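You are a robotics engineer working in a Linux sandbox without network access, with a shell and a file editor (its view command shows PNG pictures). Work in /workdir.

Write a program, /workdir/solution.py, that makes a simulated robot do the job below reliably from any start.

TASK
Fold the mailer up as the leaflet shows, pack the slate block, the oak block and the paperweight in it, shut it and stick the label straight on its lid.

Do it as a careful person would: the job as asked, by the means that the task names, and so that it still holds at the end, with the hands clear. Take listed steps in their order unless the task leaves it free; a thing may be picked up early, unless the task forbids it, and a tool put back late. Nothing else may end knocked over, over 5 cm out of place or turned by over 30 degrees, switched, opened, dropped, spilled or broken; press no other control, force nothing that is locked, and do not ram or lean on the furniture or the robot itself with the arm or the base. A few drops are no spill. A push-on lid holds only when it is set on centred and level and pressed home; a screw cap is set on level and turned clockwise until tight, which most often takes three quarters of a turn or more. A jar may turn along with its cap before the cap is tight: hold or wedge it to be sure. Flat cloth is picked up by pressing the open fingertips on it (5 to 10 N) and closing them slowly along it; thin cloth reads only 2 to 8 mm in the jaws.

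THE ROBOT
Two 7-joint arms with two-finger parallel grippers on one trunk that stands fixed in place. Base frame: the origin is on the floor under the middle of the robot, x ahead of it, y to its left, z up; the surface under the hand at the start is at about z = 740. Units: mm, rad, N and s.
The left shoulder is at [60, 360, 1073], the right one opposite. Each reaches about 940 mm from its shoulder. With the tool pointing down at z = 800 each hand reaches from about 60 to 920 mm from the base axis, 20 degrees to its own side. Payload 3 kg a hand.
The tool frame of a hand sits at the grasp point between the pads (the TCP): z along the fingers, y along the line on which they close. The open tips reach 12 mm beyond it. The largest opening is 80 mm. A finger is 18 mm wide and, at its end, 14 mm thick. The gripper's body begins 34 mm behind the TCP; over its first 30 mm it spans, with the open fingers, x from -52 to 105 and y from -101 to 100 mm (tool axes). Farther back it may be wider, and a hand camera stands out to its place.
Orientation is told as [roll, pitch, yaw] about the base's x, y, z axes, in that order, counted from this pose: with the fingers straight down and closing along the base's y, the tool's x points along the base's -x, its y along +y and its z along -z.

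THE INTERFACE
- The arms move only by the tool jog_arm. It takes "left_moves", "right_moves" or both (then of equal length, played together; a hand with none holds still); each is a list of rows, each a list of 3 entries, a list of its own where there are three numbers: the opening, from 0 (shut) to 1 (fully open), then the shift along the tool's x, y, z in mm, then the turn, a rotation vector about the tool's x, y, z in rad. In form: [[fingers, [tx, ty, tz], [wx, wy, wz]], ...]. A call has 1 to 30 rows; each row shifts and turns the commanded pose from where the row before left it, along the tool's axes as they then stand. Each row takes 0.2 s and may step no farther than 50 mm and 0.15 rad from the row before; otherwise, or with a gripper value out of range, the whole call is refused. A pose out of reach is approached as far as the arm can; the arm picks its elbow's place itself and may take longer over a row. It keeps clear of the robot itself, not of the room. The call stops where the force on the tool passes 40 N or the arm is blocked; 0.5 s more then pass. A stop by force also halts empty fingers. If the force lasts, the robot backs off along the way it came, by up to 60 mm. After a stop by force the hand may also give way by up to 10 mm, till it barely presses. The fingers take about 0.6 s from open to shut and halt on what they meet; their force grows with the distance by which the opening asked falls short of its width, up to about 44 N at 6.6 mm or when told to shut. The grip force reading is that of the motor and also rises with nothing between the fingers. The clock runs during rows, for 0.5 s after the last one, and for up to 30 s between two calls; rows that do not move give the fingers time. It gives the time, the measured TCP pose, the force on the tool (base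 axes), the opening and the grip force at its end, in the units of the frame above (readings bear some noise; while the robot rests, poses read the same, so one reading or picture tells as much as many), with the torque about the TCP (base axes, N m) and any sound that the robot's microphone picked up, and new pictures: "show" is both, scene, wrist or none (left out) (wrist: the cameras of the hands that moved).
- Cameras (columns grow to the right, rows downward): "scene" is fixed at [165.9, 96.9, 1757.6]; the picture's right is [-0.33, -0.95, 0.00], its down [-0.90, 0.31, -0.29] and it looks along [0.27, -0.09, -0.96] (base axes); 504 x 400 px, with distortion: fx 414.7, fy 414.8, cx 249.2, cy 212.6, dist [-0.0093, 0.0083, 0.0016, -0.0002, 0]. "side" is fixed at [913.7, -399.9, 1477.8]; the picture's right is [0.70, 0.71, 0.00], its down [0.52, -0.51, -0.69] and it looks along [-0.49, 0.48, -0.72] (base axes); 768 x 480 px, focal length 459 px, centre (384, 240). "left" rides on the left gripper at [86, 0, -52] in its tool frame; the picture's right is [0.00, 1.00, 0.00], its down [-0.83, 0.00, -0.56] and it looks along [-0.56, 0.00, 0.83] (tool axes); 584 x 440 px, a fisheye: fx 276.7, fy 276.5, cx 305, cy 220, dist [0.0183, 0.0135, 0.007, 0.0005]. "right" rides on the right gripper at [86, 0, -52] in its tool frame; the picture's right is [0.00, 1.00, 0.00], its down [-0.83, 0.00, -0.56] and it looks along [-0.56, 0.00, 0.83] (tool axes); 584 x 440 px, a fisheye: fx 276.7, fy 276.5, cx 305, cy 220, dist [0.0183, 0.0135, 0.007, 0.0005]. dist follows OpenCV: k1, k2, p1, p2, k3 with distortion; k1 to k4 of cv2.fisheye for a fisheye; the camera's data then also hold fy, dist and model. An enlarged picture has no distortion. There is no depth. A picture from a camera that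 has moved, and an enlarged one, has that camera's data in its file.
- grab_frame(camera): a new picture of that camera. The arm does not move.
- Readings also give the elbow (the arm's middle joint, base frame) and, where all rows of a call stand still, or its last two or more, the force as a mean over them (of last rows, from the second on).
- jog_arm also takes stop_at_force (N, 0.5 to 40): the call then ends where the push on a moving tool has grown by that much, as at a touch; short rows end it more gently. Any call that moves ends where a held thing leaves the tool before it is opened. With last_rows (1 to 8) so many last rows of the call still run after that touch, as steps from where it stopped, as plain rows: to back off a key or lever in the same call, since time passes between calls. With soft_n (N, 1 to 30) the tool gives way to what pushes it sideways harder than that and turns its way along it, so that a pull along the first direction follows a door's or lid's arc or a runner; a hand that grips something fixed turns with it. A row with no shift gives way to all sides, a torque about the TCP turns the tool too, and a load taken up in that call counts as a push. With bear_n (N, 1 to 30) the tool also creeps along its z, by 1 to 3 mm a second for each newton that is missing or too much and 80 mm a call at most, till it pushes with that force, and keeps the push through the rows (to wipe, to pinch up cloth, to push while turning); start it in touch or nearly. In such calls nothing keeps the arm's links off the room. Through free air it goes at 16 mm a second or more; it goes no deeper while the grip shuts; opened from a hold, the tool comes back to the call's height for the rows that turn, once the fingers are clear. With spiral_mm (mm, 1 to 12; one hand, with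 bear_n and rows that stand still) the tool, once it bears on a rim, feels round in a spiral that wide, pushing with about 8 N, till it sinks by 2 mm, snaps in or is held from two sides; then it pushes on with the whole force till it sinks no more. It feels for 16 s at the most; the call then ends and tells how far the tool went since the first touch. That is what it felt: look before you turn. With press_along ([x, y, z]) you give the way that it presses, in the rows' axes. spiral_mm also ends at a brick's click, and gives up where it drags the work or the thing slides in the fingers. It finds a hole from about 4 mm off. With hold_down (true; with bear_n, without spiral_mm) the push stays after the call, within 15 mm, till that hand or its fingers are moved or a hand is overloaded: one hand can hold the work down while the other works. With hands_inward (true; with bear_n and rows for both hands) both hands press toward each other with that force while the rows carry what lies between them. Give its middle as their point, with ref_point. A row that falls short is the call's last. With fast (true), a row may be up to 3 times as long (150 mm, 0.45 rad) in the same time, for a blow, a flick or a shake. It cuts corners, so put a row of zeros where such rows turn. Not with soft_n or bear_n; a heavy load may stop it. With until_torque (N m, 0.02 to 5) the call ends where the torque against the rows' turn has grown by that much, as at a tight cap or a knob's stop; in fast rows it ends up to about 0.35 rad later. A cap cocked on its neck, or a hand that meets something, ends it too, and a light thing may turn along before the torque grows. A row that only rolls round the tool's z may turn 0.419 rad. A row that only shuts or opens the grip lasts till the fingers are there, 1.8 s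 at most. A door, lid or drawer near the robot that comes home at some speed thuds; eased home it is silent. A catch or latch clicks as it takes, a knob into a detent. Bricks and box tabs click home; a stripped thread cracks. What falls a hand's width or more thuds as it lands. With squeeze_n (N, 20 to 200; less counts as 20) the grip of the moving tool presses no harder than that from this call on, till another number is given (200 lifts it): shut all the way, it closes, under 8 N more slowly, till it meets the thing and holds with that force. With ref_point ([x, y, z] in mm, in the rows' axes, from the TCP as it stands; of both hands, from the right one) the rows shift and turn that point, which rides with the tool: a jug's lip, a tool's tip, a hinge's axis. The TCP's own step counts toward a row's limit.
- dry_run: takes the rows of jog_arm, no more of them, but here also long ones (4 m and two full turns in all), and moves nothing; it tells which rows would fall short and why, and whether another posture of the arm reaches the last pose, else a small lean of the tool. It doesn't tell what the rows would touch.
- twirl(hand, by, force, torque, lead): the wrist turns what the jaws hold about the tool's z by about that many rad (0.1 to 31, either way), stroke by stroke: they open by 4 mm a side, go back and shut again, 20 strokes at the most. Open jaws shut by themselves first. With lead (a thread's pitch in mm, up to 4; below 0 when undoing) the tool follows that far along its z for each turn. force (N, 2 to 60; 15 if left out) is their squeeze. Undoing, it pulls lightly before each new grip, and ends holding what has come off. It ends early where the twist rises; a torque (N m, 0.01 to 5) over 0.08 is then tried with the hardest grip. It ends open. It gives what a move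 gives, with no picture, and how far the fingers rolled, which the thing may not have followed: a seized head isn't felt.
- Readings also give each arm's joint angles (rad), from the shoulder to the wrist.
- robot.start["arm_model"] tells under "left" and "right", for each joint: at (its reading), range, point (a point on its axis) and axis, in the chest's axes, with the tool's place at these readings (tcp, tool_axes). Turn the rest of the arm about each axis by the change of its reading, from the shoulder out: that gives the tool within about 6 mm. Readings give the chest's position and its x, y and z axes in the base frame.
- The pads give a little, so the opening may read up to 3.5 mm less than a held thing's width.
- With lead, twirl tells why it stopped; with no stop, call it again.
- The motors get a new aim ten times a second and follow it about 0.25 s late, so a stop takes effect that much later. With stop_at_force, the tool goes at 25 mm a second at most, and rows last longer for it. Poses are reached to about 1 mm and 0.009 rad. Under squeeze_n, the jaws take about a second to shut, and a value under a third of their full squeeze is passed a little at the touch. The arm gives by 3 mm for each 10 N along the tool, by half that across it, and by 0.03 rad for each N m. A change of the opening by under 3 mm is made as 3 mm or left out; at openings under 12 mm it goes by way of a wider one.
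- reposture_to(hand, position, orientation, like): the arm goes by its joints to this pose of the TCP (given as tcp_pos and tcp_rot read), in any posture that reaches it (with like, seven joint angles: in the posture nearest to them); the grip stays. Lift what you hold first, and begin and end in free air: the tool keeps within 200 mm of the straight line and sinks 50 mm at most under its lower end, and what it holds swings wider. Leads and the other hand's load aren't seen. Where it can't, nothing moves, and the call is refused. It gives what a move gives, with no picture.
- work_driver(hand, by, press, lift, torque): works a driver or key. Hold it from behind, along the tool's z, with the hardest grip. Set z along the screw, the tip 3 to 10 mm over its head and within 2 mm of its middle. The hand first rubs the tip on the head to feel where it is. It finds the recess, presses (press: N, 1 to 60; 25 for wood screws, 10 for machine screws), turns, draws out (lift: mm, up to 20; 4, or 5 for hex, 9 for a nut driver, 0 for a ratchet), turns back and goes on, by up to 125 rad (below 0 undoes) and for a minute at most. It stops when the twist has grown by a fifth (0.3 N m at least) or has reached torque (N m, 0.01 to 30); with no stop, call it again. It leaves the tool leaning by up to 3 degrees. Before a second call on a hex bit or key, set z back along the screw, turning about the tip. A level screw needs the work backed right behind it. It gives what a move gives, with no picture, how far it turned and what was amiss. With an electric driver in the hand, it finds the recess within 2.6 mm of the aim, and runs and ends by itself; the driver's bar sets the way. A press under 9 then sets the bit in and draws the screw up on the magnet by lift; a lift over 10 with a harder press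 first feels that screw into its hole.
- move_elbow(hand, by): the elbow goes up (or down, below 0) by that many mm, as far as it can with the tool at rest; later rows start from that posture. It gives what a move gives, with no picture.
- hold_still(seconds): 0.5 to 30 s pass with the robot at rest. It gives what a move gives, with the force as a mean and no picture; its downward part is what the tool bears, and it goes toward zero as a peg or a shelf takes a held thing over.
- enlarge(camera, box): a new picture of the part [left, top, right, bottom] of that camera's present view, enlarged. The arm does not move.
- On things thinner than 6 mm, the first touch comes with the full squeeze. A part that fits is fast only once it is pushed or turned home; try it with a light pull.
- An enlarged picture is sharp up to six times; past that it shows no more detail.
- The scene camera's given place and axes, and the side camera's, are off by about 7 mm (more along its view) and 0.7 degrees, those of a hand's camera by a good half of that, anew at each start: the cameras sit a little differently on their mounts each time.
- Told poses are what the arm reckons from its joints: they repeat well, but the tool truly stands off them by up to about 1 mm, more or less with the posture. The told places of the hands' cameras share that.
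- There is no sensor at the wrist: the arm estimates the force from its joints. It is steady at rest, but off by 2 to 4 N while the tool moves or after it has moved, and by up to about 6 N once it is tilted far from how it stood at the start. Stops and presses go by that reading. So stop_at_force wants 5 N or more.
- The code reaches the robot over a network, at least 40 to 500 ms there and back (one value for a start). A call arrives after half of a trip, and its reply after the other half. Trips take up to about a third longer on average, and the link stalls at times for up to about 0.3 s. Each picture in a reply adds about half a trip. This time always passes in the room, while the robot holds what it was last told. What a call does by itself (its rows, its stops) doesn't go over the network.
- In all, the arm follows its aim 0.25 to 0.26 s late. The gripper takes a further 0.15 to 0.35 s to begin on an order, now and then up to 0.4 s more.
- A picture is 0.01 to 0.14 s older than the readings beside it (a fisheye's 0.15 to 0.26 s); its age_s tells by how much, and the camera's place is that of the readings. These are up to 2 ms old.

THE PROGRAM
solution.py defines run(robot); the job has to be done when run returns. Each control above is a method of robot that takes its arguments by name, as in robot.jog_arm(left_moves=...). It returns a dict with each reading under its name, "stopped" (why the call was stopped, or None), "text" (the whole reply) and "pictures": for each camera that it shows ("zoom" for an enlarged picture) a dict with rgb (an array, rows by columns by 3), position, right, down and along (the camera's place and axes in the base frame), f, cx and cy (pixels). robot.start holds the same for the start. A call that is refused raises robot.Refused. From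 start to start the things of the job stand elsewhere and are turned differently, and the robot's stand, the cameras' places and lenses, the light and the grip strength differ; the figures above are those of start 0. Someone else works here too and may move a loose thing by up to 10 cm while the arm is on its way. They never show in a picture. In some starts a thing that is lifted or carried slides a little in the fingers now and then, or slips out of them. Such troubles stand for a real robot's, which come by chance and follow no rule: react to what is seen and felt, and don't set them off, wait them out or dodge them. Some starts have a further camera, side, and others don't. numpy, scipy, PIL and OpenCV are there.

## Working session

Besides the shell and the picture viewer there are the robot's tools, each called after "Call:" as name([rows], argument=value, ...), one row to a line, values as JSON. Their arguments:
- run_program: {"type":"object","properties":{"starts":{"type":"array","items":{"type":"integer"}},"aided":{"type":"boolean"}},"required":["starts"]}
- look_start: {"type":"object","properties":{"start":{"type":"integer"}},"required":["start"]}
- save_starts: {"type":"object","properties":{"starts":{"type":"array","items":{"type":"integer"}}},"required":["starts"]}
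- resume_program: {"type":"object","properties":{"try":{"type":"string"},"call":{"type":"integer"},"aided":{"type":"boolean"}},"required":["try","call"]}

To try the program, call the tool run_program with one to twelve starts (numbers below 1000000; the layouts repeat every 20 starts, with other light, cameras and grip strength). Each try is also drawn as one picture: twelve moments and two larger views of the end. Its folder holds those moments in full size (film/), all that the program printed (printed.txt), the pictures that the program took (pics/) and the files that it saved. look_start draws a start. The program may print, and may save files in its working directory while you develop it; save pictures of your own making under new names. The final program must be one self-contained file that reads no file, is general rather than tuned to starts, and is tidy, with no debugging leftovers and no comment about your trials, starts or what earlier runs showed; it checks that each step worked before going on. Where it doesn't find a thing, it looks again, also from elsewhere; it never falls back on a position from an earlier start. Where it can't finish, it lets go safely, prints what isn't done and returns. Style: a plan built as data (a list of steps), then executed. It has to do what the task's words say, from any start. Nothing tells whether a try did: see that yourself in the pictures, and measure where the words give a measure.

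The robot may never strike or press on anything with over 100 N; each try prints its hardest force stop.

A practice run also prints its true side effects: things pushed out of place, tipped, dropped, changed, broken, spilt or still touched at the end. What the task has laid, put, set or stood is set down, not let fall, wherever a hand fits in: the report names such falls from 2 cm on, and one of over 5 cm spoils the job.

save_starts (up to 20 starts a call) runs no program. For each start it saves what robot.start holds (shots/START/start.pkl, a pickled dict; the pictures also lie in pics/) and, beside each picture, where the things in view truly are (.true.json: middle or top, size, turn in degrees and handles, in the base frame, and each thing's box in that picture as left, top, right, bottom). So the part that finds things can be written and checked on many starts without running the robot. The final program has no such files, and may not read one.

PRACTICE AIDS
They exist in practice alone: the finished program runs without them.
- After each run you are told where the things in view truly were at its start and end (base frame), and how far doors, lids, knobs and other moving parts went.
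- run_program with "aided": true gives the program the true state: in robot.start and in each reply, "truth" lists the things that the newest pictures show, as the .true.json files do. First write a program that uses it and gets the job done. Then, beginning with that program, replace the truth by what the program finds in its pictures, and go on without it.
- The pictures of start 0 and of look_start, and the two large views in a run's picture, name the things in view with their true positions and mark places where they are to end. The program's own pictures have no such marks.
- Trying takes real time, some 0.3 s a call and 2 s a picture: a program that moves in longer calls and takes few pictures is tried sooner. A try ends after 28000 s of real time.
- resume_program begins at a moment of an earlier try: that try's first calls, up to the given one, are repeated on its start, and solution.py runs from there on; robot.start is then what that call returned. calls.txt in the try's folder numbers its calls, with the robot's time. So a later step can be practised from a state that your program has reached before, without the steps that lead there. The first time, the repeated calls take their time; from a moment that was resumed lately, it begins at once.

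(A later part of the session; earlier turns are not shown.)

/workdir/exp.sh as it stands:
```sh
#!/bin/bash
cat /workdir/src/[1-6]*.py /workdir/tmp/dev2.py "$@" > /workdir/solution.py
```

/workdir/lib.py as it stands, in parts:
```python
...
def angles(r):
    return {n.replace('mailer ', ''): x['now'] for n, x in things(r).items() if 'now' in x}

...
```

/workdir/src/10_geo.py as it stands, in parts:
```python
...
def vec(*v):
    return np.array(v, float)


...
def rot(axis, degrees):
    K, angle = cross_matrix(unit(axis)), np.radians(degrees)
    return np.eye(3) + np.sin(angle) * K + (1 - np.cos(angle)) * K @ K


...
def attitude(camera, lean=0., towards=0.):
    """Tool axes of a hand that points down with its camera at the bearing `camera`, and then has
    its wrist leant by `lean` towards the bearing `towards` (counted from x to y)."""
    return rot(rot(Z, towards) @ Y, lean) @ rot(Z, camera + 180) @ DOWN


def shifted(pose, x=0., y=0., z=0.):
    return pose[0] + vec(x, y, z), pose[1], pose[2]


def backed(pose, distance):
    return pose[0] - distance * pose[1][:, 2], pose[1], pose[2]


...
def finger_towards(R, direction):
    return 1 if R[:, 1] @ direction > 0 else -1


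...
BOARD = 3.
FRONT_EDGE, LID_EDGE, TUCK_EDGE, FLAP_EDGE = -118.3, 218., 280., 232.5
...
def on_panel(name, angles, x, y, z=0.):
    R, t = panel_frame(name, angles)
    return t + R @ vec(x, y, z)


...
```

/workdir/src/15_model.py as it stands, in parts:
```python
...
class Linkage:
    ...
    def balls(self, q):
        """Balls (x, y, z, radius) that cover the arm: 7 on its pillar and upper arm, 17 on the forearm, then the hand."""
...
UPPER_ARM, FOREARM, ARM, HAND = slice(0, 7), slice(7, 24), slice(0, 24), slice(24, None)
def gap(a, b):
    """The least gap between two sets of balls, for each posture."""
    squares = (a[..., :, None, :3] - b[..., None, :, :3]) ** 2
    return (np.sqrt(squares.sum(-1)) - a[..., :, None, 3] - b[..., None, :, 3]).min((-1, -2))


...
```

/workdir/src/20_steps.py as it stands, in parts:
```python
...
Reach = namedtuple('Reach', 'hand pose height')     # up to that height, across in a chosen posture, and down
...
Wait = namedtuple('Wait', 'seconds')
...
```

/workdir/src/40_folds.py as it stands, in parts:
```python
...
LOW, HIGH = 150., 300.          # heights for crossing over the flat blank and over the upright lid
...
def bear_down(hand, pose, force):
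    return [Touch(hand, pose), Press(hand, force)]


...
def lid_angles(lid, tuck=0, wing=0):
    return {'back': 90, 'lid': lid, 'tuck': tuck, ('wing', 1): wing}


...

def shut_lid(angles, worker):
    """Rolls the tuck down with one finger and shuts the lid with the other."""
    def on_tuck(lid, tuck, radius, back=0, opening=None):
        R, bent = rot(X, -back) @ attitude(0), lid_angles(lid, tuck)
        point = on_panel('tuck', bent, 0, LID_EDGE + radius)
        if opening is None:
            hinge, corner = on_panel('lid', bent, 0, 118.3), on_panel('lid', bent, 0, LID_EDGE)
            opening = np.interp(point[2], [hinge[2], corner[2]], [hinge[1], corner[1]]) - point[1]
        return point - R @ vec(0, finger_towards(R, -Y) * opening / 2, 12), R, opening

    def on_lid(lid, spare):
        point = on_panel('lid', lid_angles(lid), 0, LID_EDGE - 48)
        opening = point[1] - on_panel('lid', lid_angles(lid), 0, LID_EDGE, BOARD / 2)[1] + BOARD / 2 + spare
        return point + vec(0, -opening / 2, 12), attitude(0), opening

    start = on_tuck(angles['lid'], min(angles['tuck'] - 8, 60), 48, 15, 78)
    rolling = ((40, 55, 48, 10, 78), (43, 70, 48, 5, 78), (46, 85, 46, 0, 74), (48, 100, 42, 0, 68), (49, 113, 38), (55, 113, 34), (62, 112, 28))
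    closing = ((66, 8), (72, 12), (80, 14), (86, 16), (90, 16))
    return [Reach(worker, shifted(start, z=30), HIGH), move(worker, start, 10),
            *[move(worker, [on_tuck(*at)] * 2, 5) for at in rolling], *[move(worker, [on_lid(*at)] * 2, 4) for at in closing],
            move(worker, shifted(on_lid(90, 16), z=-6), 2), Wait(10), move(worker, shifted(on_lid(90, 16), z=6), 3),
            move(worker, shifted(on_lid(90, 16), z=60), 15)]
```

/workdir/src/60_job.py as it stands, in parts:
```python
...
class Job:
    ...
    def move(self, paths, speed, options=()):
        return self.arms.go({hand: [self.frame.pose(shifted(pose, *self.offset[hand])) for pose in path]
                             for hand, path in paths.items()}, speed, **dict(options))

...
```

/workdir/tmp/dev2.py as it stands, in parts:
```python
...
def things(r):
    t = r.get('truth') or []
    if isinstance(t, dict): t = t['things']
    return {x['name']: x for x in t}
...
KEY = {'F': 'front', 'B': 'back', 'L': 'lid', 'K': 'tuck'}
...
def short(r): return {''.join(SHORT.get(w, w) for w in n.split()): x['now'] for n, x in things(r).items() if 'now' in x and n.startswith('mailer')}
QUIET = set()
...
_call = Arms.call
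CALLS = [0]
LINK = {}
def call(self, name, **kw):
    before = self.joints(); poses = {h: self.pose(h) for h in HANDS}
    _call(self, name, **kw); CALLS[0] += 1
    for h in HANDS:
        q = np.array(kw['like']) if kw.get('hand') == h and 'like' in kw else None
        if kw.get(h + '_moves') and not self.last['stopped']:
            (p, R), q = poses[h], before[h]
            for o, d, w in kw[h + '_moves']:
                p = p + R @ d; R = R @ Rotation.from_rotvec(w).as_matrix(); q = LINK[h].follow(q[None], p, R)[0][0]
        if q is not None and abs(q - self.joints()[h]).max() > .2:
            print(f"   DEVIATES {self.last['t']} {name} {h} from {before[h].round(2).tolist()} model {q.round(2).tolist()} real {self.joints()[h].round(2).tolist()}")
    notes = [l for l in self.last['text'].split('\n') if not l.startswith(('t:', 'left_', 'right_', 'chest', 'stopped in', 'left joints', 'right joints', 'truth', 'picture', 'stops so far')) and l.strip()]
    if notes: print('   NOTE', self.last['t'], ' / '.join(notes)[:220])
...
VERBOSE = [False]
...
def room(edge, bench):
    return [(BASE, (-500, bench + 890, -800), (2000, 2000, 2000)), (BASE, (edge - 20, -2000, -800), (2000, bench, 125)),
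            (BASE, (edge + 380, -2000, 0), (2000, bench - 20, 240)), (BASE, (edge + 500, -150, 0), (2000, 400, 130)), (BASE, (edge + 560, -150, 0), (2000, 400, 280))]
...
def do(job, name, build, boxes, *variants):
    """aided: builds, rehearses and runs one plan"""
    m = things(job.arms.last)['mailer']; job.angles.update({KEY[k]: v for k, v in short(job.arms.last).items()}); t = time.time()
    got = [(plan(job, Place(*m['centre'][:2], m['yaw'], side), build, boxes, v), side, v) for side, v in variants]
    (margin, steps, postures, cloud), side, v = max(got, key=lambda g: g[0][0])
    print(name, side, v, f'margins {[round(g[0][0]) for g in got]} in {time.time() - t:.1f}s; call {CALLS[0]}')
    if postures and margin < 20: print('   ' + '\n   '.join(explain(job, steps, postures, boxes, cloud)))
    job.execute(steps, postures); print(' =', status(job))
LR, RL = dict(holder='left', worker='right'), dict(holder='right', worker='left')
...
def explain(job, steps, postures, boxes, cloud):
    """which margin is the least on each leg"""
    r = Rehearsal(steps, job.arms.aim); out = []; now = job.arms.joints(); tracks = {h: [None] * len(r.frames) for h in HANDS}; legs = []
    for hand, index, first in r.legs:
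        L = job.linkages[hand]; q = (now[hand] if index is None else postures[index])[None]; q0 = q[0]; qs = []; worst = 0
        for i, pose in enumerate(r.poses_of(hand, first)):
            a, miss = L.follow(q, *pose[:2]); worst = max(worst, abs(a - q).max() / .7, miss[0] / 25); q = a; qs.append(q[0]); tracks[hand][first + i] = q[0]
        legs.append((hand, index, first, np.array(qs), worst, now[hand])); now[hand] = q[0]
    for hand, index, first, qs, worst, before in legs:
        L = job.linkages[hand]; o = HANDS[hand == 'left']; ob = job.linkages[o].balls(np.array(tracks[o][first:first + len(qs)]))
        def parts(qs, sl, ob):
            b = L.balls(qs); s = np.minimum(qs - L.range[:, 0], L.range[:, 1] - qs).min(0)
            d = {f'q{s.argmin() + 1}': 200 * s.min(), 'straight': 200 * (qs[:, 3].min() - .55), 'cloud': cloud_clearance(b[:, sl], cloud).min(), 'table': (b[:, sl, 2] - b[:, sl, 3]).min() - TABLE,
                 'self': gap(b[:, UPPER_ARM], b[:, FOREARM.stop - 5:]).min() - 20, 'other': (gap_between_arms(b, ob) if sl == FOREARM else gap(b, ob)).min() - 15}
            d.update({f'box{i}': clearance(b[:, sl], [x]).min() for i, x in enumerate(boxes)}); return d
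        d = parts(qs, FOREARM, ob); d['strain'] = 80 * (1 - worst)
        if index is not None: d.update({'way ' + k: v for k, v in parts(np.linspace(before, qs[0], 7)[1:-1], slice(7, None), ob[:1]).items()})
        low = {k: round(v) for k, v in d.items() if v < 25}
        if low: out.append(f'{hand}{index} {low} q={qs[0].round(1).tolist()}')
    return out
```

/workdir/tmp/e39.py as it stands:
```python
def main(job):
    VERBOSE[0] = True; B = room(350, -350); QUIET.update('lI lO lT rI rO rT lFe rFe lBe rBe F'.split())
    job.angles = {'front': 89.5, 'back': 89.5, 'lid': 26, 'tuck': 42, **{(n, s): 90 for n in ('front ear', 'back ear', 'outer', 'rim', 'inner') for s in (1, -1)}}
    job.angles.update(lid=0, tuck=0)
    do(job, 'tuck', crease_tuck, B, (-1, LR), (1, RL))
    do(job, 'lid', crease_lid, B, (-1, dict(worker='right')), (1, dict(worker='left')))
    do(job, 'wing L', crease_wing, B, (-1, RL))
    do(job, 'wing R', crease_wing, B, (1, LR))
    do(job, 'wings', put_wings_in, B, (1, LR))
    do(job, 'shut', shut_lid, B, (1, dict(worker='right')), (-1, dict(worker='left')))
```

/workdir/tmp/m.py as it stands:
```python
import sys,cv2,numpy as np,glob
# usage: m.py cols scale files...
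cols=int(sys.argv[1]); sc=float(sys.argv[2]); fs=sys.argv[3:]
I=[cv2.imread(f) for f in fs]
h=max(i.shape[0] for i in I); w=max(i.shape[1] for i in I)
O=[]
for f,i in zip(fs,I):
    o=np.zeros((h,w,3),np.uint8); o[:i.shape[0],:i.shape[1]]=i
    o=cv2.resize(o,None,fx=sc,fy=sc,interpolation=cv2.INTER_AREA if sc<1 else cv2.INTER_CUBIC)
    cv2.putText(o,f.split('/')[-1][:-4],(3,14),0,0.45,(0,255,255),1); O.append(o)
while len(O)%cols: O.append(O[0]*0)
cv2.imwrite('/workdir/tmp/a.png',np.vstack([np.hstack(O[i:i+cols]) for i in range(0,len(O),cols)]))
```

View /workdir/tmp/a.png

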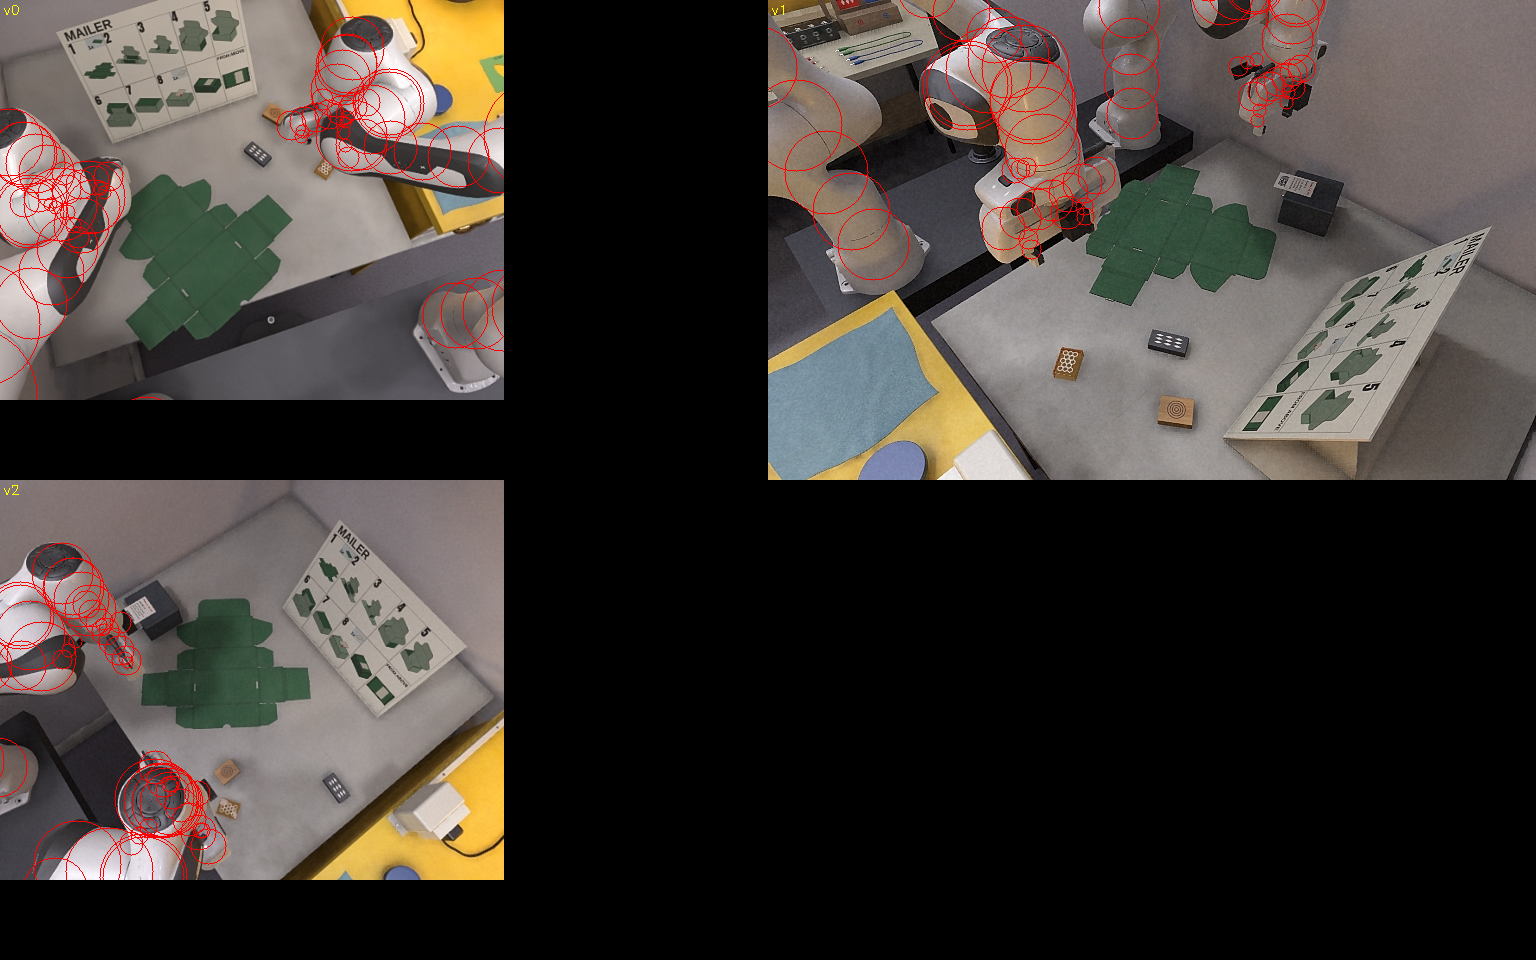

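```bash
cd /workdir
python3 - <<'EOF'
s = open('/workdir/tmp/dev2.py').read()
s = s.replace("        d = parts(qs, FOREARM, ob); d['strain'] = 80 * (1 - worst)", "        d = parts(qs, FOREARM, ob); d['strain'] = 80 * (1 - worst); d['hands'] = gap(L.balls(qs)[:, 24:39], ob[:, 24:39]).min()")
s = s.replace("    if postures and margin < 20: print('   ' + '\\n   '.join(explain(job, steps, postures, boxes, cloud)))", "    for line in explain(job, steps, postures, boxes, cloud) if postures else []: print('     ', line)")
open('/workdir/tmp/dev2.py', 'w').write(s)
EOF
./exp.sh tmp/e39.py && for p in "478 18"; do echo == $p; python3 tmp/fake2.py 8 $p -90 2>&1 | grep -v '^ =' ; done
```

```text
== 478 18
tuck 1 {'holder': 'right', 'worker': 'left'} margins [-27, 25] in 0.9s; call 0
lid -1 {'worker': 'right'} margins [9, 7] in 0.4s; call 22
      right1 {'q2': 9, 'strain': 10} q=[-1.7, -0.2, 2.2, 2.0, 0.2, 1.0, -1.1]
wing L -1 {'holder': 'right', 'worker': 'left'} margins [45] in 0.4s; call 35
wing R 1 {'holder': 'left', 'worker': 'right'} margins [33] in 0.4s; call 53
wings 1 {'holder': 'left', 'worker': 'right'} margins [29] in 0.3s; call 71
shut 1 {'worker': 'right'} margins [50, 49] in 0.3s; call 82
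```

Call:
resume_program(try="058_start8", call=215, aided=true)

```text
start 8: the program ran to its end; ended at 540 s after 40 calls; force stops 0; side effects: none; picture: runs/063_start8/film.png
truly, at the start (base frame, mm): mailer middle [555.0, 78.0, 741.0], turned -90.0 degrees; slate block middle [777.0, -94.0, 748.0], turned -9.0 degrees; mailer inside top [559.0, 78.0, 743.0], turned -90.0 degrees; oak block middle [777.0, -162.0, 748.0], turned 4.0 degrees; paperweight middle [607.0, -241.0, 749.0], turned -11.0 degrees; label middle [692.0, 383.0, 815.0], turned -107.0 degrees; mailer left front ear middle [473.0, 191.0, 741.0], turned to -0.0 degrees (shut 90.0, open 0.0); mailer left outer wall middle [556.0, 205.0, 741.0], turned to -0.0 degrees (shut 90.0, open 0.0); mailer left wall top middle [556.0, 242.0, 741.0], turned to -0.0 degrees (shut 90.0, open 0.0); mailer left inner wall middle [557.0, 278.0, 741.0], turned to -0.0 degrees (shut 90.0, open 0.0); mailer front wall middle [471.0, 78.0, 741.0], turned to 0.0 degrees (shut 90.0, open 0.0); mailer left back ear middle [640.0, 190.0, 741.0], turned to 0.0 degrees (shut 90.0, open 0.0); mailer back wall middle [640.0, 77.0, 741.0], turned to -0.0 degrees (shut 90.0, open 0.0); mailer right inner wall middle [554.0, -122.0, 741.0], turned to -0.0 degrees (shut 90.0, open 0.0); mailer right wall top middle [554.0, -86.0, 741.0], turned to -0.0 degrees (shut 90.0, open 0.0); mailer right outer wall middle [554.0, -49.0, 741.0], turned to -0.0 degrees (shut 90.0, open 0.0)
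truly, at the end (base frame, mm): mailer middle [481.0, 18.0, 741.0], turned -90.0 degrees; slate block middle [474.0, -16.0, 751.0], turned 0.0 degrees; mailer inside top [485.0, 18.0, 743.0], turned -90.0 degrees; oak block middle [474.0, 72.0, 751.0], turned 0.0 degrees; paperweight middle [475.0, 28.0, 752.0], turned 0.0 degrees; label middle [692.0, 383.0, 815.0], turned -107.0 degrees; mailer tuck flap middle [447.0, 18.0, 900.0], turned to 36.3 degrees (shut 90.0, open 0.0); mailer lid middle [504.0, 19.0, 849.0], turned to 35.1 degrees (shut 90.0, open 0.0); mailer right lid wing middle [506.0, -88.0, 849.0], turned to -1.3 degrees (shut 90.0, open 0.0); mailer right wall top middle [482.0, -72.0, 808.0], turned to 90.9 degrees (shut 90.0, open 0.0); mailer right inner wall middle [482.0, -68.0, 776.0], turned to 88.5 degrees (shut 90.0, open 0.0); mailer right back ear middle [510.0, -72.0, 774.0], turned to 89.5 degrees (shut 90.0, open 0.0); mailer back wall middle [533.0, 19.0, 775.0], turned to 89.8 degrees (shut 90.0, open 0.0); mailer right outer wall middle [482.0, -75.0, 775.0], turned to 89.6 degrees (shut 90.0, open 0.0); mailer left lid wing middle [504.0, 125.0, 849.0], turned to -1.3 degrees (shut 90.0, open 0.0); mailer front wall middle [429.0, 18.0, 775.0], turned to 89.8 degrees (shut 90.0, open 0.0)
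truly, parts that move: mailer left front ear turns from 90 (shut) to 0 (open) degrees: -0 at the start, -0 to -0 on the way, -0 at the end; mailer left outer wall turns from 90 (shut) to 0 (open) degrees: -0 at the start, -0 to 89.6 on the way, 89.6 at the end; mailer left wall top turns from 90 (shut) to 0 (open) degrees: -0 at the start, -0 to 94.4 on the way, 94.2 at the end; mailer left inner wall turns from 90 (shut) to 0 (open) degrees: -0 at the start, -0 to 88.5 on the way, 85.1 at the end; mailer front wall turns from 90 (shut) to 0 (open) degrees: 0 at the start, 0 to 89.9 on the way, 89.8 at the end; mailer left back ear turns from 90 (shut) to 0 (open) degrees: 0 at the start, 0 to 0 on the way, 0 at the end; mailer back wall turns from 90 (shut) to 0 (open) degrees: -0 at the start, -0 to 90.3 on the way, 89.8 at the end; mailer right inner wall turns from 90 (shut) to 0 (open) degrees: -0 at the start, -0 to 94.6 on the way, 88.5 at the end
tuck 1 {'holder': 'right', 'worker': 'left'} margins [-27, 25] in 0.8s; call 0
   2 M t=458 [B=89] m[478  18 741],-90.0,0 l[2 2 1] r[-1 -2  0]
   3 M t=460 [B=90] m[477  18 741],-90.0,0 l[1 3 0] r[-2 -2 -1]
   6 M t=466 [B=90] m[476  18 742],-90.0,0 l[2 0 1] r[-1 -3 -1]
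   7 M t=468 [B=90] m[476  18 741],-90.0,0 l[2 0 1] r[-1 -3 -1]
   9 M t=472 [B=86 K=84 L=-5] m[477  18 742],-90.0,0 l[-1  3 -1] r[ 0 -6 -1]
   10 W t=478 [B=86 K=85 L=-6] m[477  18 742],-90.0,0 l[-1  3 -1] r[ 0 -6 -1]
   11 M t=480 [B=90 K=42] m[477  18 742],-90.0,0 l[-2  1 -7] r[-1 -4 -1]
   12 M t=483 [B=90 K=42] m[476  18 741],-90.0,0 l[0 0 2] r[-1 -3  0]
   13 M t=484 [B=90 K=42] m[476  18 741],-90.0,0 l[2 0 3] r[-4 -2 -4]
   14 M t=486 [B=90 K=42] m[476  18 741],-90.0,0 l[2 0 3] r[-1 -3  0]
   15 M t=487 [B=90 K=42] m[476  18 741],-90.0,0 l[2 0 2] r[ 0 -4  2]
 = t=498 [K=42] m[476  18 741],-90.0,0 l[ 2 -1  0] r[-3  0 -1]
lid 1 {'worker': 'left'} margins [9, 11] in 0.3s; call 23
      left1 {'q2': 11, 'strain': 15} q=[-0.4, -0.4, 1.1, 2.6, 0.1, 0.4, -0.9]
   2 M t=505 [B=90 K=42] m[476  18 741],-90.0,0 l[2 0 3] r[-1 -2 -1]
   3 M t=507 [B=90 K=32 L=2] m[476  18 741],-90.0,0 l[ 6  0 -8] r[-1 -2 -1]
   DEVIATES 511.1 jog_arm left from [-1.09, -0.38, 1.75, 2.57, -0.08, 0.07, -0.73] model [-0.46, -1.69, 2.21, 2.74, 0.61, -0.14, 0.02] real [-0.89, -0.75, 2.08, 2.61, -1.79, 0.8, 1.62]
   5 M t=511 [B=90 K=23 L=61 lLw=-6] m[475  17 741],-90.0,0 l[-2 -1 -2] r[ 0 -1 -1]
   6 W t=520 [B=90 K=22 L=61 lLw=-6] m[475  17 741],-90.0,0 l[-2 -1 -2] r[ 0 -1 -1]
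   7 M t=521 [B=90 K=31 L=47] m[476  17 741],-90.0,0 l[ 1  0 -2] r[ 0 -1 -1]
   8 M t=522 [B=90 K=27 L=42] m[481  18 741],-90.0,0 l[2 2 0] r[ 0 -1 -1]
   9 M t=524 [B=90 K=36 L=35] m[481  18 741],-90.0,0 l[0 0 1] r[ 0 -1 -2]
   10 M t=525 [B=90 K=36 L=35] m[481  18 741],-90.0,0 l[2 0 0] r[ 0 -1 -1]
 = t=531 [K=36] m[481  18 741],-90.0,0 l[2 0 4] r[-1  1 -1]
wing L -1 {'holder': 'right', 'worker': 'left'} margins [50] in 0.4s; call 36
   2 M t=538 [B=90 K=36 L=35] m[481  18 741],-90.0,0 l[-1 -1  4] r[ 0 -1 -2]
   3 M t=540 [B=90 K=36 L=35] m[481  18 741],-90.0,0 l[-1 -1  4] r[ 0  0 -2]
SETBACK the right jaws shut to 0 mm t=540 [B=90 K=36 L=35] m[481  18 741],-90.0,0 l[-1 -1  4] r[ 0  0 -2] {'left': [-0.17, -0.52, 0.26, 2.6, 0.15, 1.05, -0.55], 'right': [-1.14, -0.49, 1.88, 2.41, 0.46, 0.28, -1.14]}
```

```bash
cd /workdir && python3 - <<'EOF'
s = open('/workdir/tmp/dev2.py').read()
s = s.replace("    _call(self, name, **kw); CALLS[0] += 1\n", "    _call(self, name, **kw); CALLS[0] += 1; SEEN.update({KEY[k]: v for k, v in short(self.last).items()}); THINGS.update(things(self.last))\n")
s = s.replace("LINK = {}\n", "LINK, SEEN, THINGS = {}, {}, {}\n")
s = s.replace("m = things(job.arms.last)['mailer']; job.angles.update({KEY[k]: v for k, v in short(job.arms.last).items()}); t = time.time()", "THINGS.update(things(job.arms.last)); m = THINGS['mailer']; job.angles.update(SEEN); t = time.time()")
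open('/workdir/tmp/dev2.py', 'w').write(s)
EOF
cat > tmp/e42.py <<'EOF'
def main(job):
    VERBOSE[0] = True; B = room(350, -350); QUIET.update('lI lO lT rI rO rT lFe rFe lBe rBe F'.split())
    job.angles = {'front': 89.5, 'back': 89.5, 'lid': 35, 'tuck': 36, **{(n, s): 90 for n in ('front ear', 'back ear', 'outer', 'rim', 'inner') for s in (1, -1)}}
    do(job, 'wing L', crease_wing, B, (-1, RL))
    do(job, 'wing R', crease_wing, B, (1, LR))
    do(job, 'wings', put_wings_in, B, (1, LR))
    do(job, 'shut', shut_lid, B, (1, dict(worker='right')), (-1, dict(worker='left')))
EOF
./exp.sh tmp/e42.py; sed -n 248,256p runs/063_start8/calls.txt
```

```text
248 524.9 s jog_arm
249 526.2 s jog_arm
250 529.3 s reposture_to
251 530.8 s jog_arm
252 535.0 s reposture_to
253 536.9 s jog_arm
254 538.2 s jog_arm
255 540.1 s jog_arm
```

Call:
resume_program(try="063_start8", call=251, aided=true)

```text
start 8: the program ran to its end; ended at 673 s after 69 calls; force stops 0; side effects: none; picture: runs/064_start8/film.png
truly, at the start (base frame, mm): mailer middle [555.0, 78.0, 741.0], turned -90.0 degrees; slate block middle [777.0, -94.0, 748.0], turned -9.0 degrees; mailer inside top [559.0, 78.0, 743.0], turned -90.0 degrees; oak block middle [777.0, -162.0, 748.0], turned 4.0 degrees; paperweight middle [607.0, -241.0, 749.0], turned -11.0 degrees; label middle [692.0, 383.0, 815.0], turned -107.0 degrees; mailer left front ear middle [473.0, 191.0, 741.0], turned to -0.0 degrees (shut 90.0, open 0.0); mailer left outer wall middle [556.0, 205.0, 741.0], turned to -0.0 degrees (shut 90.0, open 0.0); mailer left wall top middle [556.0, 242.0, 741.0], turned to -0.0 degrees (shut 90.0, open 0.0); mailer left inner wall middle [557.0, 278.0, 741.0], turned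 to -0.0 degrees (shut 90.0, open 0.0); mailer front wall middle [471.0, 78.0, 741.0], turned to 0.0 degrees (shut 90.0, open 0.0); mailer left back ear middle [640.0, 190.0, 741.0], turned to 0.0 degrees (shut 90.0, open 0.0); mailer back wall middle [640.0, 77.0, 741.0], turned to -0.0 degrees (shut 90.0, open 0.0); mailer right inner wall middle [554.0, -122.0, 741.0], turned to -0.0 degrees (shut 90.0, open 0.0); mailer right wall top middle [554.0, -86.0, 741.0], turned to -0.0 degrees (shut 90.0, open 0.0); mailer right outer wall middle [554.0, -49.0, 741.0], turned to -0.0 degrees (shut 90.0, open 0.0)
truly, at the end (base frame, mm): mailer middle [490.0, 20.0, 741.0], turned -89.0 degrees; slate block middle [480.0, -16.0, 751.0], turned 0.0 degrees; mailer inside top [494.0, 20.0, 743.0], turned -89.0 degrees; oak block middle [481.0, 75.0, 751.0], turned 0.0 degrees; paperweight middle [481.0, 29.0, 752.0], turned 0.0 degrees; label middle [692.0, 383.0, 815.0], turned -107.0 degrees; polishing cloth middle [485.0, -504.0, 861.0], its own corners [[386.0, -397.0, 861.0], [375.0, -591.0, 861.0], [572.0, -604.0, 862.0], [583.0, -410.0, 862.0]], 100% lying open; mailer left wall top middle [489.0, 110.0, 808.0], turned to 93.3 degrees (shut 90.0, open 0.0); mailer right wall top middle [491.0, -70.0, 808.0], turned to 92.6 degrees (shut 90.0, open 0.0); mailer left lid wing middle [484.0, 102.0, 804.0], turned to 88.7 degrees (shut 90.0, open 0.0); mailer right lid wing middle [486.0, -63.0, 804.0], turned to 88.7 degrees (shut 90.0, open 0.0); silver polish tin lid middle [655.0, -500.0, 879.0], turned -90.0 degrees; silver polish tin middle [655.0, -500.0, 870.0], turned -90.0 degrees; mailer left outer wall middle [489.0, 113.0, 775.0], turned to 89.6 degrees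 (shut 90.0, open 0.0); mailer left inner wall middle [489.0, 106.0, 775.0], turned to 86.1 degrees (shut 90.0, open 0.0); mailer right outer wall middle [491.0, -74.0, 775.0], turned to 89.6 degrees (shut 90.0, open 0.0)
truly, parts that move: mailer left front ear turns from 90 (shut) to 0 (open) degrees: -0 at the start, -0 to -0 on the way, -0 at the end; mailer left outer wall turns from 90 (shut) to 0 (open) degrees: -0 at the start, -0 to 89.6 on the way, 89.6 at the end; mailer left wall top turns from 90 (shut) to 0 (open) degrees: -0 at the start, -0 to 96.7 on the way, 93.3 at the end; mailer left inner wall turns from 90 (shut) to 0 (open) degrees: -0 at the start, -0 to 88.5 on the way, 86.1 at the end; mailer front wall turns from 90 (shut) to 0 (open) degrees: 0 at the start, 0 to 91.1 on the way, 90.9 at the end; mailer left back ear turns from 90 (shut) to 0 (open) degrees: 0 at the start, 0 to 0 on the way, 0 at the end; mailer back wall turns from 90 (shut) to 0 (open) degrees: -0 at the start, -0 to 91.2 on the way, 91.1 at the end; mailer right inner wall turns from 90 (shut) to 0 (open) degrees: -0 at the start, -0 to 94.6 on the way, 86.7 at the end
0.0,0 l[ 1  2 -1] r[-3 -3  0]
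   9 M t=590 [B=89 K=22 L=15 lLw=34 rLw=44] m[481  19 741],-89.0,0 l[2 1 0] r[-1 -4  1]
   10 M t=592 [B=89 K=38 L=27 lLw=32 rLw=40] m[480  19 742],-89.0,0 l[  3  -5 -15] r[-1 -4  1]
   11 M t=595 [B=90 K=37 L=26 lLw=33 rLw=35] m[480  19 741],-89.0,0 l[2 3 0] r[-1 -4  1]
   12 M t=597 [K=37 L=26 lLw=33 rLw=35] m[480  19 741],-89.0,0 l[-1 -2  0] r[-1 -4  0]
 = t=606 [K=37 lLw=33 rLw=35] m[480  19 741],-89.0,0 l[ 3 -3  0] r[-1  0  1]
wings 1 {'holder': 'left', 'worker': 'right'} margins [37] in 0.3s; call 36
   3 M t=616 [L=26 lLw=33 rLw=35] m[480  19 741],-89.0,0 l[ 0  2 -1] r[-2 -2 -1]
   4 M t=621 [L=39 lLw=88 rLw=88] m[473  18 741],-89.0,0 l[0 1 0] r[-1 -2 -1]
   5 M t=623 [K=40 lLw=88 rLw=88] m[473  18 741],-89.0,0 l[1 1 1] r[-2 -2  0]
 = t=631 [K=40 lLw=88 rLw=88] m[473  18 741],-89.0,0 l[ 3 -2  1] r[-2  0  2]
shut 1 {'worker': 'right'} margins [45, 45] in 0.4s; call 47
   2 M t=636 [B=89 K=40 L=39 lLw=88 rLw=88] m[473  18 741],-89.0,0 l[3 2 2] r[ 1 -2  0]
   3 M t=638 [B=90 K=55 L=40 lLw=88 rLw=88] m[473  18 741],-89.0,0 l[3 2 2] r[-1 -2 -2]
   4 M t=639 [B=90 K=68 L=44 lLw=88 rLw=88] m[473  18 741],-89.0,0 l[3 2 2] r[ 0 -1 -1]
   5 M t=640 [B=90 K=77 L=48 lLw=88 rLw=88] m[479  19 741],-89.0,0 l[3 2 2] r[-1  0 -2]
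   6 M t=642 [B=90 K=76 L=55 lLw=88 rLw=88] m[488  19 741],-89.0,0 l[3 2 2] r[ 0  1 -3]
   7 M t=644 [B=91 K=75 L=59 lLw=88 rLw=88] m[494  19 741],-89.0,0 l[3 2 2] r[ 0  0 -4]
   8 M t=645 [B=91 K=68 L=64 lLw=89 rLw=89] m[494  19 741],-89.0,0 l[3 2 2] r[ 0  0 -4]
   9 M t=646 [B=91 K=59 L=69 lLw=89 rLw=89] m[495  19 741],-89.0,0 l[3 2 2] r[-1 -1 -4]
   10 M t=648 [B=91 K=45 L=70 lLw=89 rLw=89] m[492  19 741],-90.0,0 l[3 2 1] r[-1 -2 -1]
   11 M t=649 [B=91 K=45 L=74 lLw=89 rLw=89] m[489  19 741],-90.0,0 l[3 2 2] r[-1 -3 -4]
   12 M t=650 [B=91 K=45 L=80 lLw=89 rLw=89] m[490  19 741],-89.0,0 l[3 2 2] r[-1 -3 -4]
   13 M t=652 [B=91 K=45 L=84 lLw=89 rLw=89] m[490  19 741],-89.0,0 l[3 2 2] r[ 1 -2 -5]
   14 M t=653 [B=91 K=42 L=86 lLw=89 rLw=89] m[490  19 741],-89.0,0 l[3 2 2] r[-2 -1 -7]
   15 M t=654 [B=91 K=33 L=87 lLw=89 rLw=89] m[490  20 741],-89.0,0 l[3 2 2] r[ -4   1 -18]
   16 W t=665 [B=91 K=33 L=87 lLw=89 rLw=89] m[490  20 741],-89.0,0 l[3 2 2] r[ -3   0 -17]
   17 M t=666 [B=91 K=35 L=84 lLw=89 rLw=89] m[490  20 741],-89.0,0 l[3 2 2] r[ 0 -1  0]
   18 M t=668 [B=91 K=35 L=67 lLw=89 rLw=89] m[490  20 741],-89.0,0 l[3 2 1] r[-1 -2  1]
 = t=672 [lLw=89 rLw=89] m[490  20 741],-89.0,0 l[ 2 -1  2] r[-1  1  0]
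```

```bash
cd /workdir
python3 - <<'EOF'
s = open('/workdir/src/40_folds.py').read()
a = s.index('def shut_lid')
s = s[:a] + '''def shut_lid(angles, holder, worker):
    """Rolls the tuck down with one finger and shuts the lid with the other."""
    def on_tuck(lid, tuck, radius, back=0, opening=None):
        R, bent = rot(X, -back) @ attitude(0), lid_angles(lid, tuck)
        point = on_panel('tuck', bent, 22, LID_EDGE + radius)
        if opening is None:
            hinge, corner = on_panel('lid', bent, 0, 118.3), on_panel('lid', bent, 0, LID_EDGE)
            opening = np.interp(point[2], [hinge[2], corner[2]], [hinge[1], corner[1]]) - point[1]
        return point - R @ vec(0, finger_towards(R, -Y) * opening / 2, 12), R, opening

    def on_lid(lid, spare):
        point = on_panel('lid', lid_angles(lid), 22, LID_EDGE - 48)
        opening = point[1] - on_panel('lid', lid_angles(lid), 0, LID_EDGE, BOARD / 2)[1] + BOARD / 2 + spare
        return point + vec(0, -opening / 2, 12), attitude(0), opening

    start = on_tuck(angles['lid'], min(angles['tuck'] - 8, 60), 46, 15, 78)
    rolling = ((40, 55, 46, 10, 78), (42, 70, 46, 5, 78), (44, 85, 46, 0, 78), (46, 100, 46, 0, 78), (48, 113, 44), (55, 113, 36), (62, 112, 28))
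    closing = ((66, 8), (72, 12), (80, 14), (86, 16), (90, 16))
    R = attitude(180, 22, 180)
    rim = vec(-96.5, 0, 69.5) - 12 * R[:, 2], R, 56
    return [Reach(holder, backed(rim, 30), HIGH), move(holder, shifted(rim, z=6), 8), *bear_down(holder, rim, 14),
            Reach(worker, shifted(start, z=30), HIGH), move(worker, start, 10),
            *[move(worker, [on_tuck(*at)] * 2, 5) for at in rolling], *[move(worker, [on_lid(*at)] * 2, 4) for at in closing],
            move(worker, shifted(on_lid(90, 16), z=-6), 2), Wait(10), move(worker, shifted(on_lid(90, 16), z=6), 3),
            move(worker, shifted(on_lid(90, 16), z=60), 15), Wait(3), move(holder, backed(rim, 14), 4), move(holder, backed(rim, 50), 15), Wait(3)]
'''
open('/workdir/src/40_folds.py', 'w').write(s)
EOF
cat > tmp/e42.py <<'EOF'
def main(job):
    VERBOSE[0] = True; B = room(350, -350); QUIET.update('lI lO lT rI rO rT lFe rFe lBe rBe lLw rLw'.split())
    job.angles = {'front': 89.5, 'back': 89.5, 'lid': 39, 'tuck': 40, **{(n, s): 90 for n in ('front ear', 'back ear', 'outer', 'rim', 'inner', 'wing') for s in (1, -1)}}
    do(job, 'shut', shut_lid, B, (1, LR), (-1, RL))
EOF
./exp.sh tmp/e42.py; sed -n 296,300p runs/064_start8/calls.txt;  python3 tmp/fake2.py 8 473 18 -90
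```

```text
296 627.0 s reposture_to
297 628.3 s jog_arm
298 630.6 s reposture_to
299 633.0 s reposture_to
300 634.5 s jog_arm
shut -1 {'holder': 'right', 'worker': 'left'} margins [18, 49] in 0.8s; call 0
 = t=70 [] m[473  18 741],-90.0,0 l[0 0 0] r[0 0 0]
```

Call:
resume_program(try="064_start8", call=298, aided=true)

```text
start 8: the program ran to its end; ended at 701 s after 34 calls; force stops 0; side effects: none; picture: runs/065_start8/film.png
truly, at the start (base frame, mm): mailer middle [555.0, 78.0, 741.0], turned -90.0 degrees; slate block middle [777.0, -94.0, 748.0], turned -9.0 degrees; mailer inside top [559.0, 78.0, 743.0], turned -90.0 degrees; oak block middle [777.0, -162.0, 748.0], turned 4.0 degrees; paperweight middle [607.0, -241.0, 749.0], turned -11.0 degrees; label middle [692.0, 383.0, 815.0], turned -107.0 degrees; mailer left front ear middle [473.0, 191.0, 741.0], turned to -0.0 degrees (shut 90.0, open 0.0); mailer left outer wall middle [556.0, 205.0, 741.0], turned to -0.0 degrees (shut 90.0, open 0.0); mailer left wall top middle [556.0, 242.0, 741.0], turned to -0.0 degrees (shut 90.0, open 0.0); mailer left inner wall middle [557.0, 278.0, 741.0], turned to -0.0 degrees (shut 90.0, open 0.0); mailer front wall middle [471.0, 78.0, 741.0], turned to 0.0 degrees (shut 90.0, open 0.0); mailer left back ear middle [640.0, 190.0, 741.0], turned to 0.0 degrees (shut 90.0, open 0.0); mailer back wall middle [640.0, 77.0, 741.0], turned to -0.0 degrees (shut 90.0, open 0.0); mailer right inner wall middle [554.0, -122.0, 741.0], turned to -0.0 degrees (shut 90.0, open 0.0); mailer right wall top middle [554.0, -86.0, 741.0], turned to -0.0 degrees (shut 90.0, open 0.0); mailer right outer wall middle [554.0, -49.0, 741.0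], turned to -0.0 degrees (shut 90.0, open 0.0)
truly, at the end (base frame, mm): mailer middle [470.0, 24.0, 741.0], turned -83.0 degrees; slate block middle [467.0, -11.0, 751.0], turned 6.0 degrees; mailer inside top [474.0, 25.0, 743.0], turned -83.0 degrees; oak block middle [458.0, 78.0, 751.0], turned 6.0 degrees; paperweight middle [463.0, 33.0, 752.0], turned 7.0 degrees; label middle [692.0, 383.0, 815.0], turned -107.0 degrees; polishing cloth middle [485.0, -504.0, 861.0], its own corners [[386.0, -397.0, 861.0], [375.0, -591.0, 861.0], [572.0, -604.0, 862.0], [583.0, -410.0, 862.0]], 100% lying open; mailer left wall top middle [459.0, 114.0, 808.0], turned to 93.5 degrees (shut 90.0, open 0.0); mailer right wall top middle [480.0, -65.0, 808.0], turned to 93.9 degrees (shut 90.0, open 0.0); silver polish tin lid middle [655.0, -500.0, 879.0], turned -90.0 degrees; mailer left outer wall middle [459.0, 117.0, 775.0], turned to 89.6 degrees (shut 90.0, open 0.0); mailer left lid wing middle [462.0, 107.0, 782.0], turned to 88.5 degrees (shut 90.0, open 0.0); mailer left inner wall middle [460.0, 111.0, 775.0], turned to 86.4 degrees (shut 90.0, open 0.0); silver polish tin middle [655.0, -500.0, 870.0], turned -90.0 degrees; mailer right outer wall middle [481.0, -68.0, 775.0], turned to 89.6 degrees (shut 90.0, open 0.0); mailer right lid wing middle [482.0, -58.0, 782.0], turned to 88.1 degrees (shut 90.0, open 0.0)
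truly, parts that move: mailer left front ear turns from 90 (shut) to 0 (open) degrees: -0 at the start, -0 to -0 on the way, -0 at the end; mailer left outer wall turns from 90 (shut) to 0 (open) degrees: -0 at the start, -0 to 89.6 on the way, 89.6 at the end; mailer left wall top turns from 90 (shut) to 0 (open) degrees: -0 at the start, -0 to 96.7 on the way, 93.5 at the end; mailer left inner wall turns from 90 (shut) to 0 (open) degrees: -0 at the start, -0 to 86.4 on the way, 86.4 at the end; mailer front wall turns from 90 (shut) to 0 (open) degrees: 0 at the start, 0 to 89.9 on the way, 89.3 at the end; mailer left back ear turns from 90 (shut) to 0 (open) degrees: 0 at the start, 0 to 0 on the way, 0 at the end; mailer back wall turns from 90 (shut) to 0 (open) degrees: -0 at the start, -0 to 91.1 on the way, 91.1 at the end; mailer right inner wall turns from 90 (shut) to 0 (open) degrees: -0 at the start, -0 to 88.7 on the way, 86.4 at the end
shut -1 {'holder': 'right', 'worker': 'left'} margins [19, 47] in 0.9s; call 0
   2 M t=639 [B=89 F=90 K=41 L=42] m[475  20 741],-89.0,0 l[-1  3  3] r[ 5 -1 -5]
   4 P t=642 [B=90 F=90 K=41 L=48] m[478  21 741],-88.0,0 l[-1  1  3] r[  4  -1 -14]
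   6 M t=647 [B=90 F=90 K=41 L=48] m[478  21 741],-88.0,0 l[-2  2  3] r[  4  -1 -14]
   7 M t=649 [B=90 F=90 K=41 L=48] m[478  21 741],-88.0,0 l[-1  2  4] r[  4  -1 -14]
   8 M t=650 [F=90 K=54 L=48] m[478  21 741],-88.0,0 l[-1  2  0] r[  4  -2 -14]
   9 M t=652 [F=90 K=71 L=50] m[478  21 741],-88.0,0 l[-1  4  0] r[  3  -2 -13]
   10 M t=653 [B=90 F=90 K=88 L=51] m[478  21 741],-88.0,0 l[-1  2  1] r[  3  -2 -14]
   11 M t=654 [B=90 F=90 K=106 L=52] m[478  22 741],-88.0,0 l[-3  1 -1] r[  3  -2 -15]
   12 M t=656 [B=90 F=90 K=104 L=54] m[478  22 741],-88.0,0 l[-5  2 -7] r[  3  -2 -14]
   13 M t=657 [B=91 F=90 K=105 L=54] m[478  22 741],-88.0,0 l[ -3  -3 -13] r[  3  -2 -14]
   14 M t=659 [F=90 K=108 L=60] m[471  24 741],-84.0,0 l[-2 -4 -2] r[  3  -2 -13]
   15 M t=660 [F=89 K=106 L=66] m[470  24 741],-83.0,0 l[-3 -5 -4] r[  3  -2 -13]
   16 M t=661 [F=89 K=101 L=75] m[470  24 741],-83.0,0 l[ 0 -1 -3] r[  3  -2 -13]
   17 M t=663 [F=89 K=97 L=82] m[470  24 741],-83.0,0 l[-5 -1 -3] r[  3  -2 -13]
   18 M t=664 [F=89 K=92 L=87] m[470  24 741],-83.0,0 l[-1  0 -4] r[  2  -2 -13]
   19 M t=666 [F=89 K=88 L=92] m[470  24 741],-83.0,0 l[-2  2 -6] r[  3  -2 -12]
   20 W t=676 [F=89 K=88 L=92] m[470  24 741],-83.0,0 l[-2  2 -6] r[  2  -2 -12]
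   21 M t=678 [F=89 K=88 L=92] m[470  24 741],-83.0,0 l[-3  1  4] r[  3  -2 -13]
   22 M t=679 [F=89 K=88 L=92] m[470  24 741],-83.0,0 l[0 1 2] r[  2  -2 -12]
   23 W t=683 [F=89 K=88 L=92] m[470  24 741],-83.0,0 l[0 1 2] r[  2  -2 -12]
   24 M t=685 [F=89 K=88 L=92] m[470  24 741],-83.0,0 l[0 1 2] r[ 1 -3  1]
   25 M t=686 [F=89 K=88 L=92] m[470  24 741],-83.0,0 l[0 1 2] r[ 1 -1  0]
   26 W t=690 [F=89 K=88 L=92] m[470  24 741],-83.0,0 l[0 2 3] r[ 0 -2  0]
 = t=701 [] m[470  24 741],-83.0,0 l[ 4 -2  2] r[-1  1  0]
```

```bash
cd /workdir; tail -2 runs/065_start8/calls.txt; python3 tmp/m.py 3 1.0 runs/065_start8/film/0[2468]*.png runs/065_start8/film/1[01]*.png
```

```text
331 699.5 s reposture_to
332 701.0 s jog_arm
```

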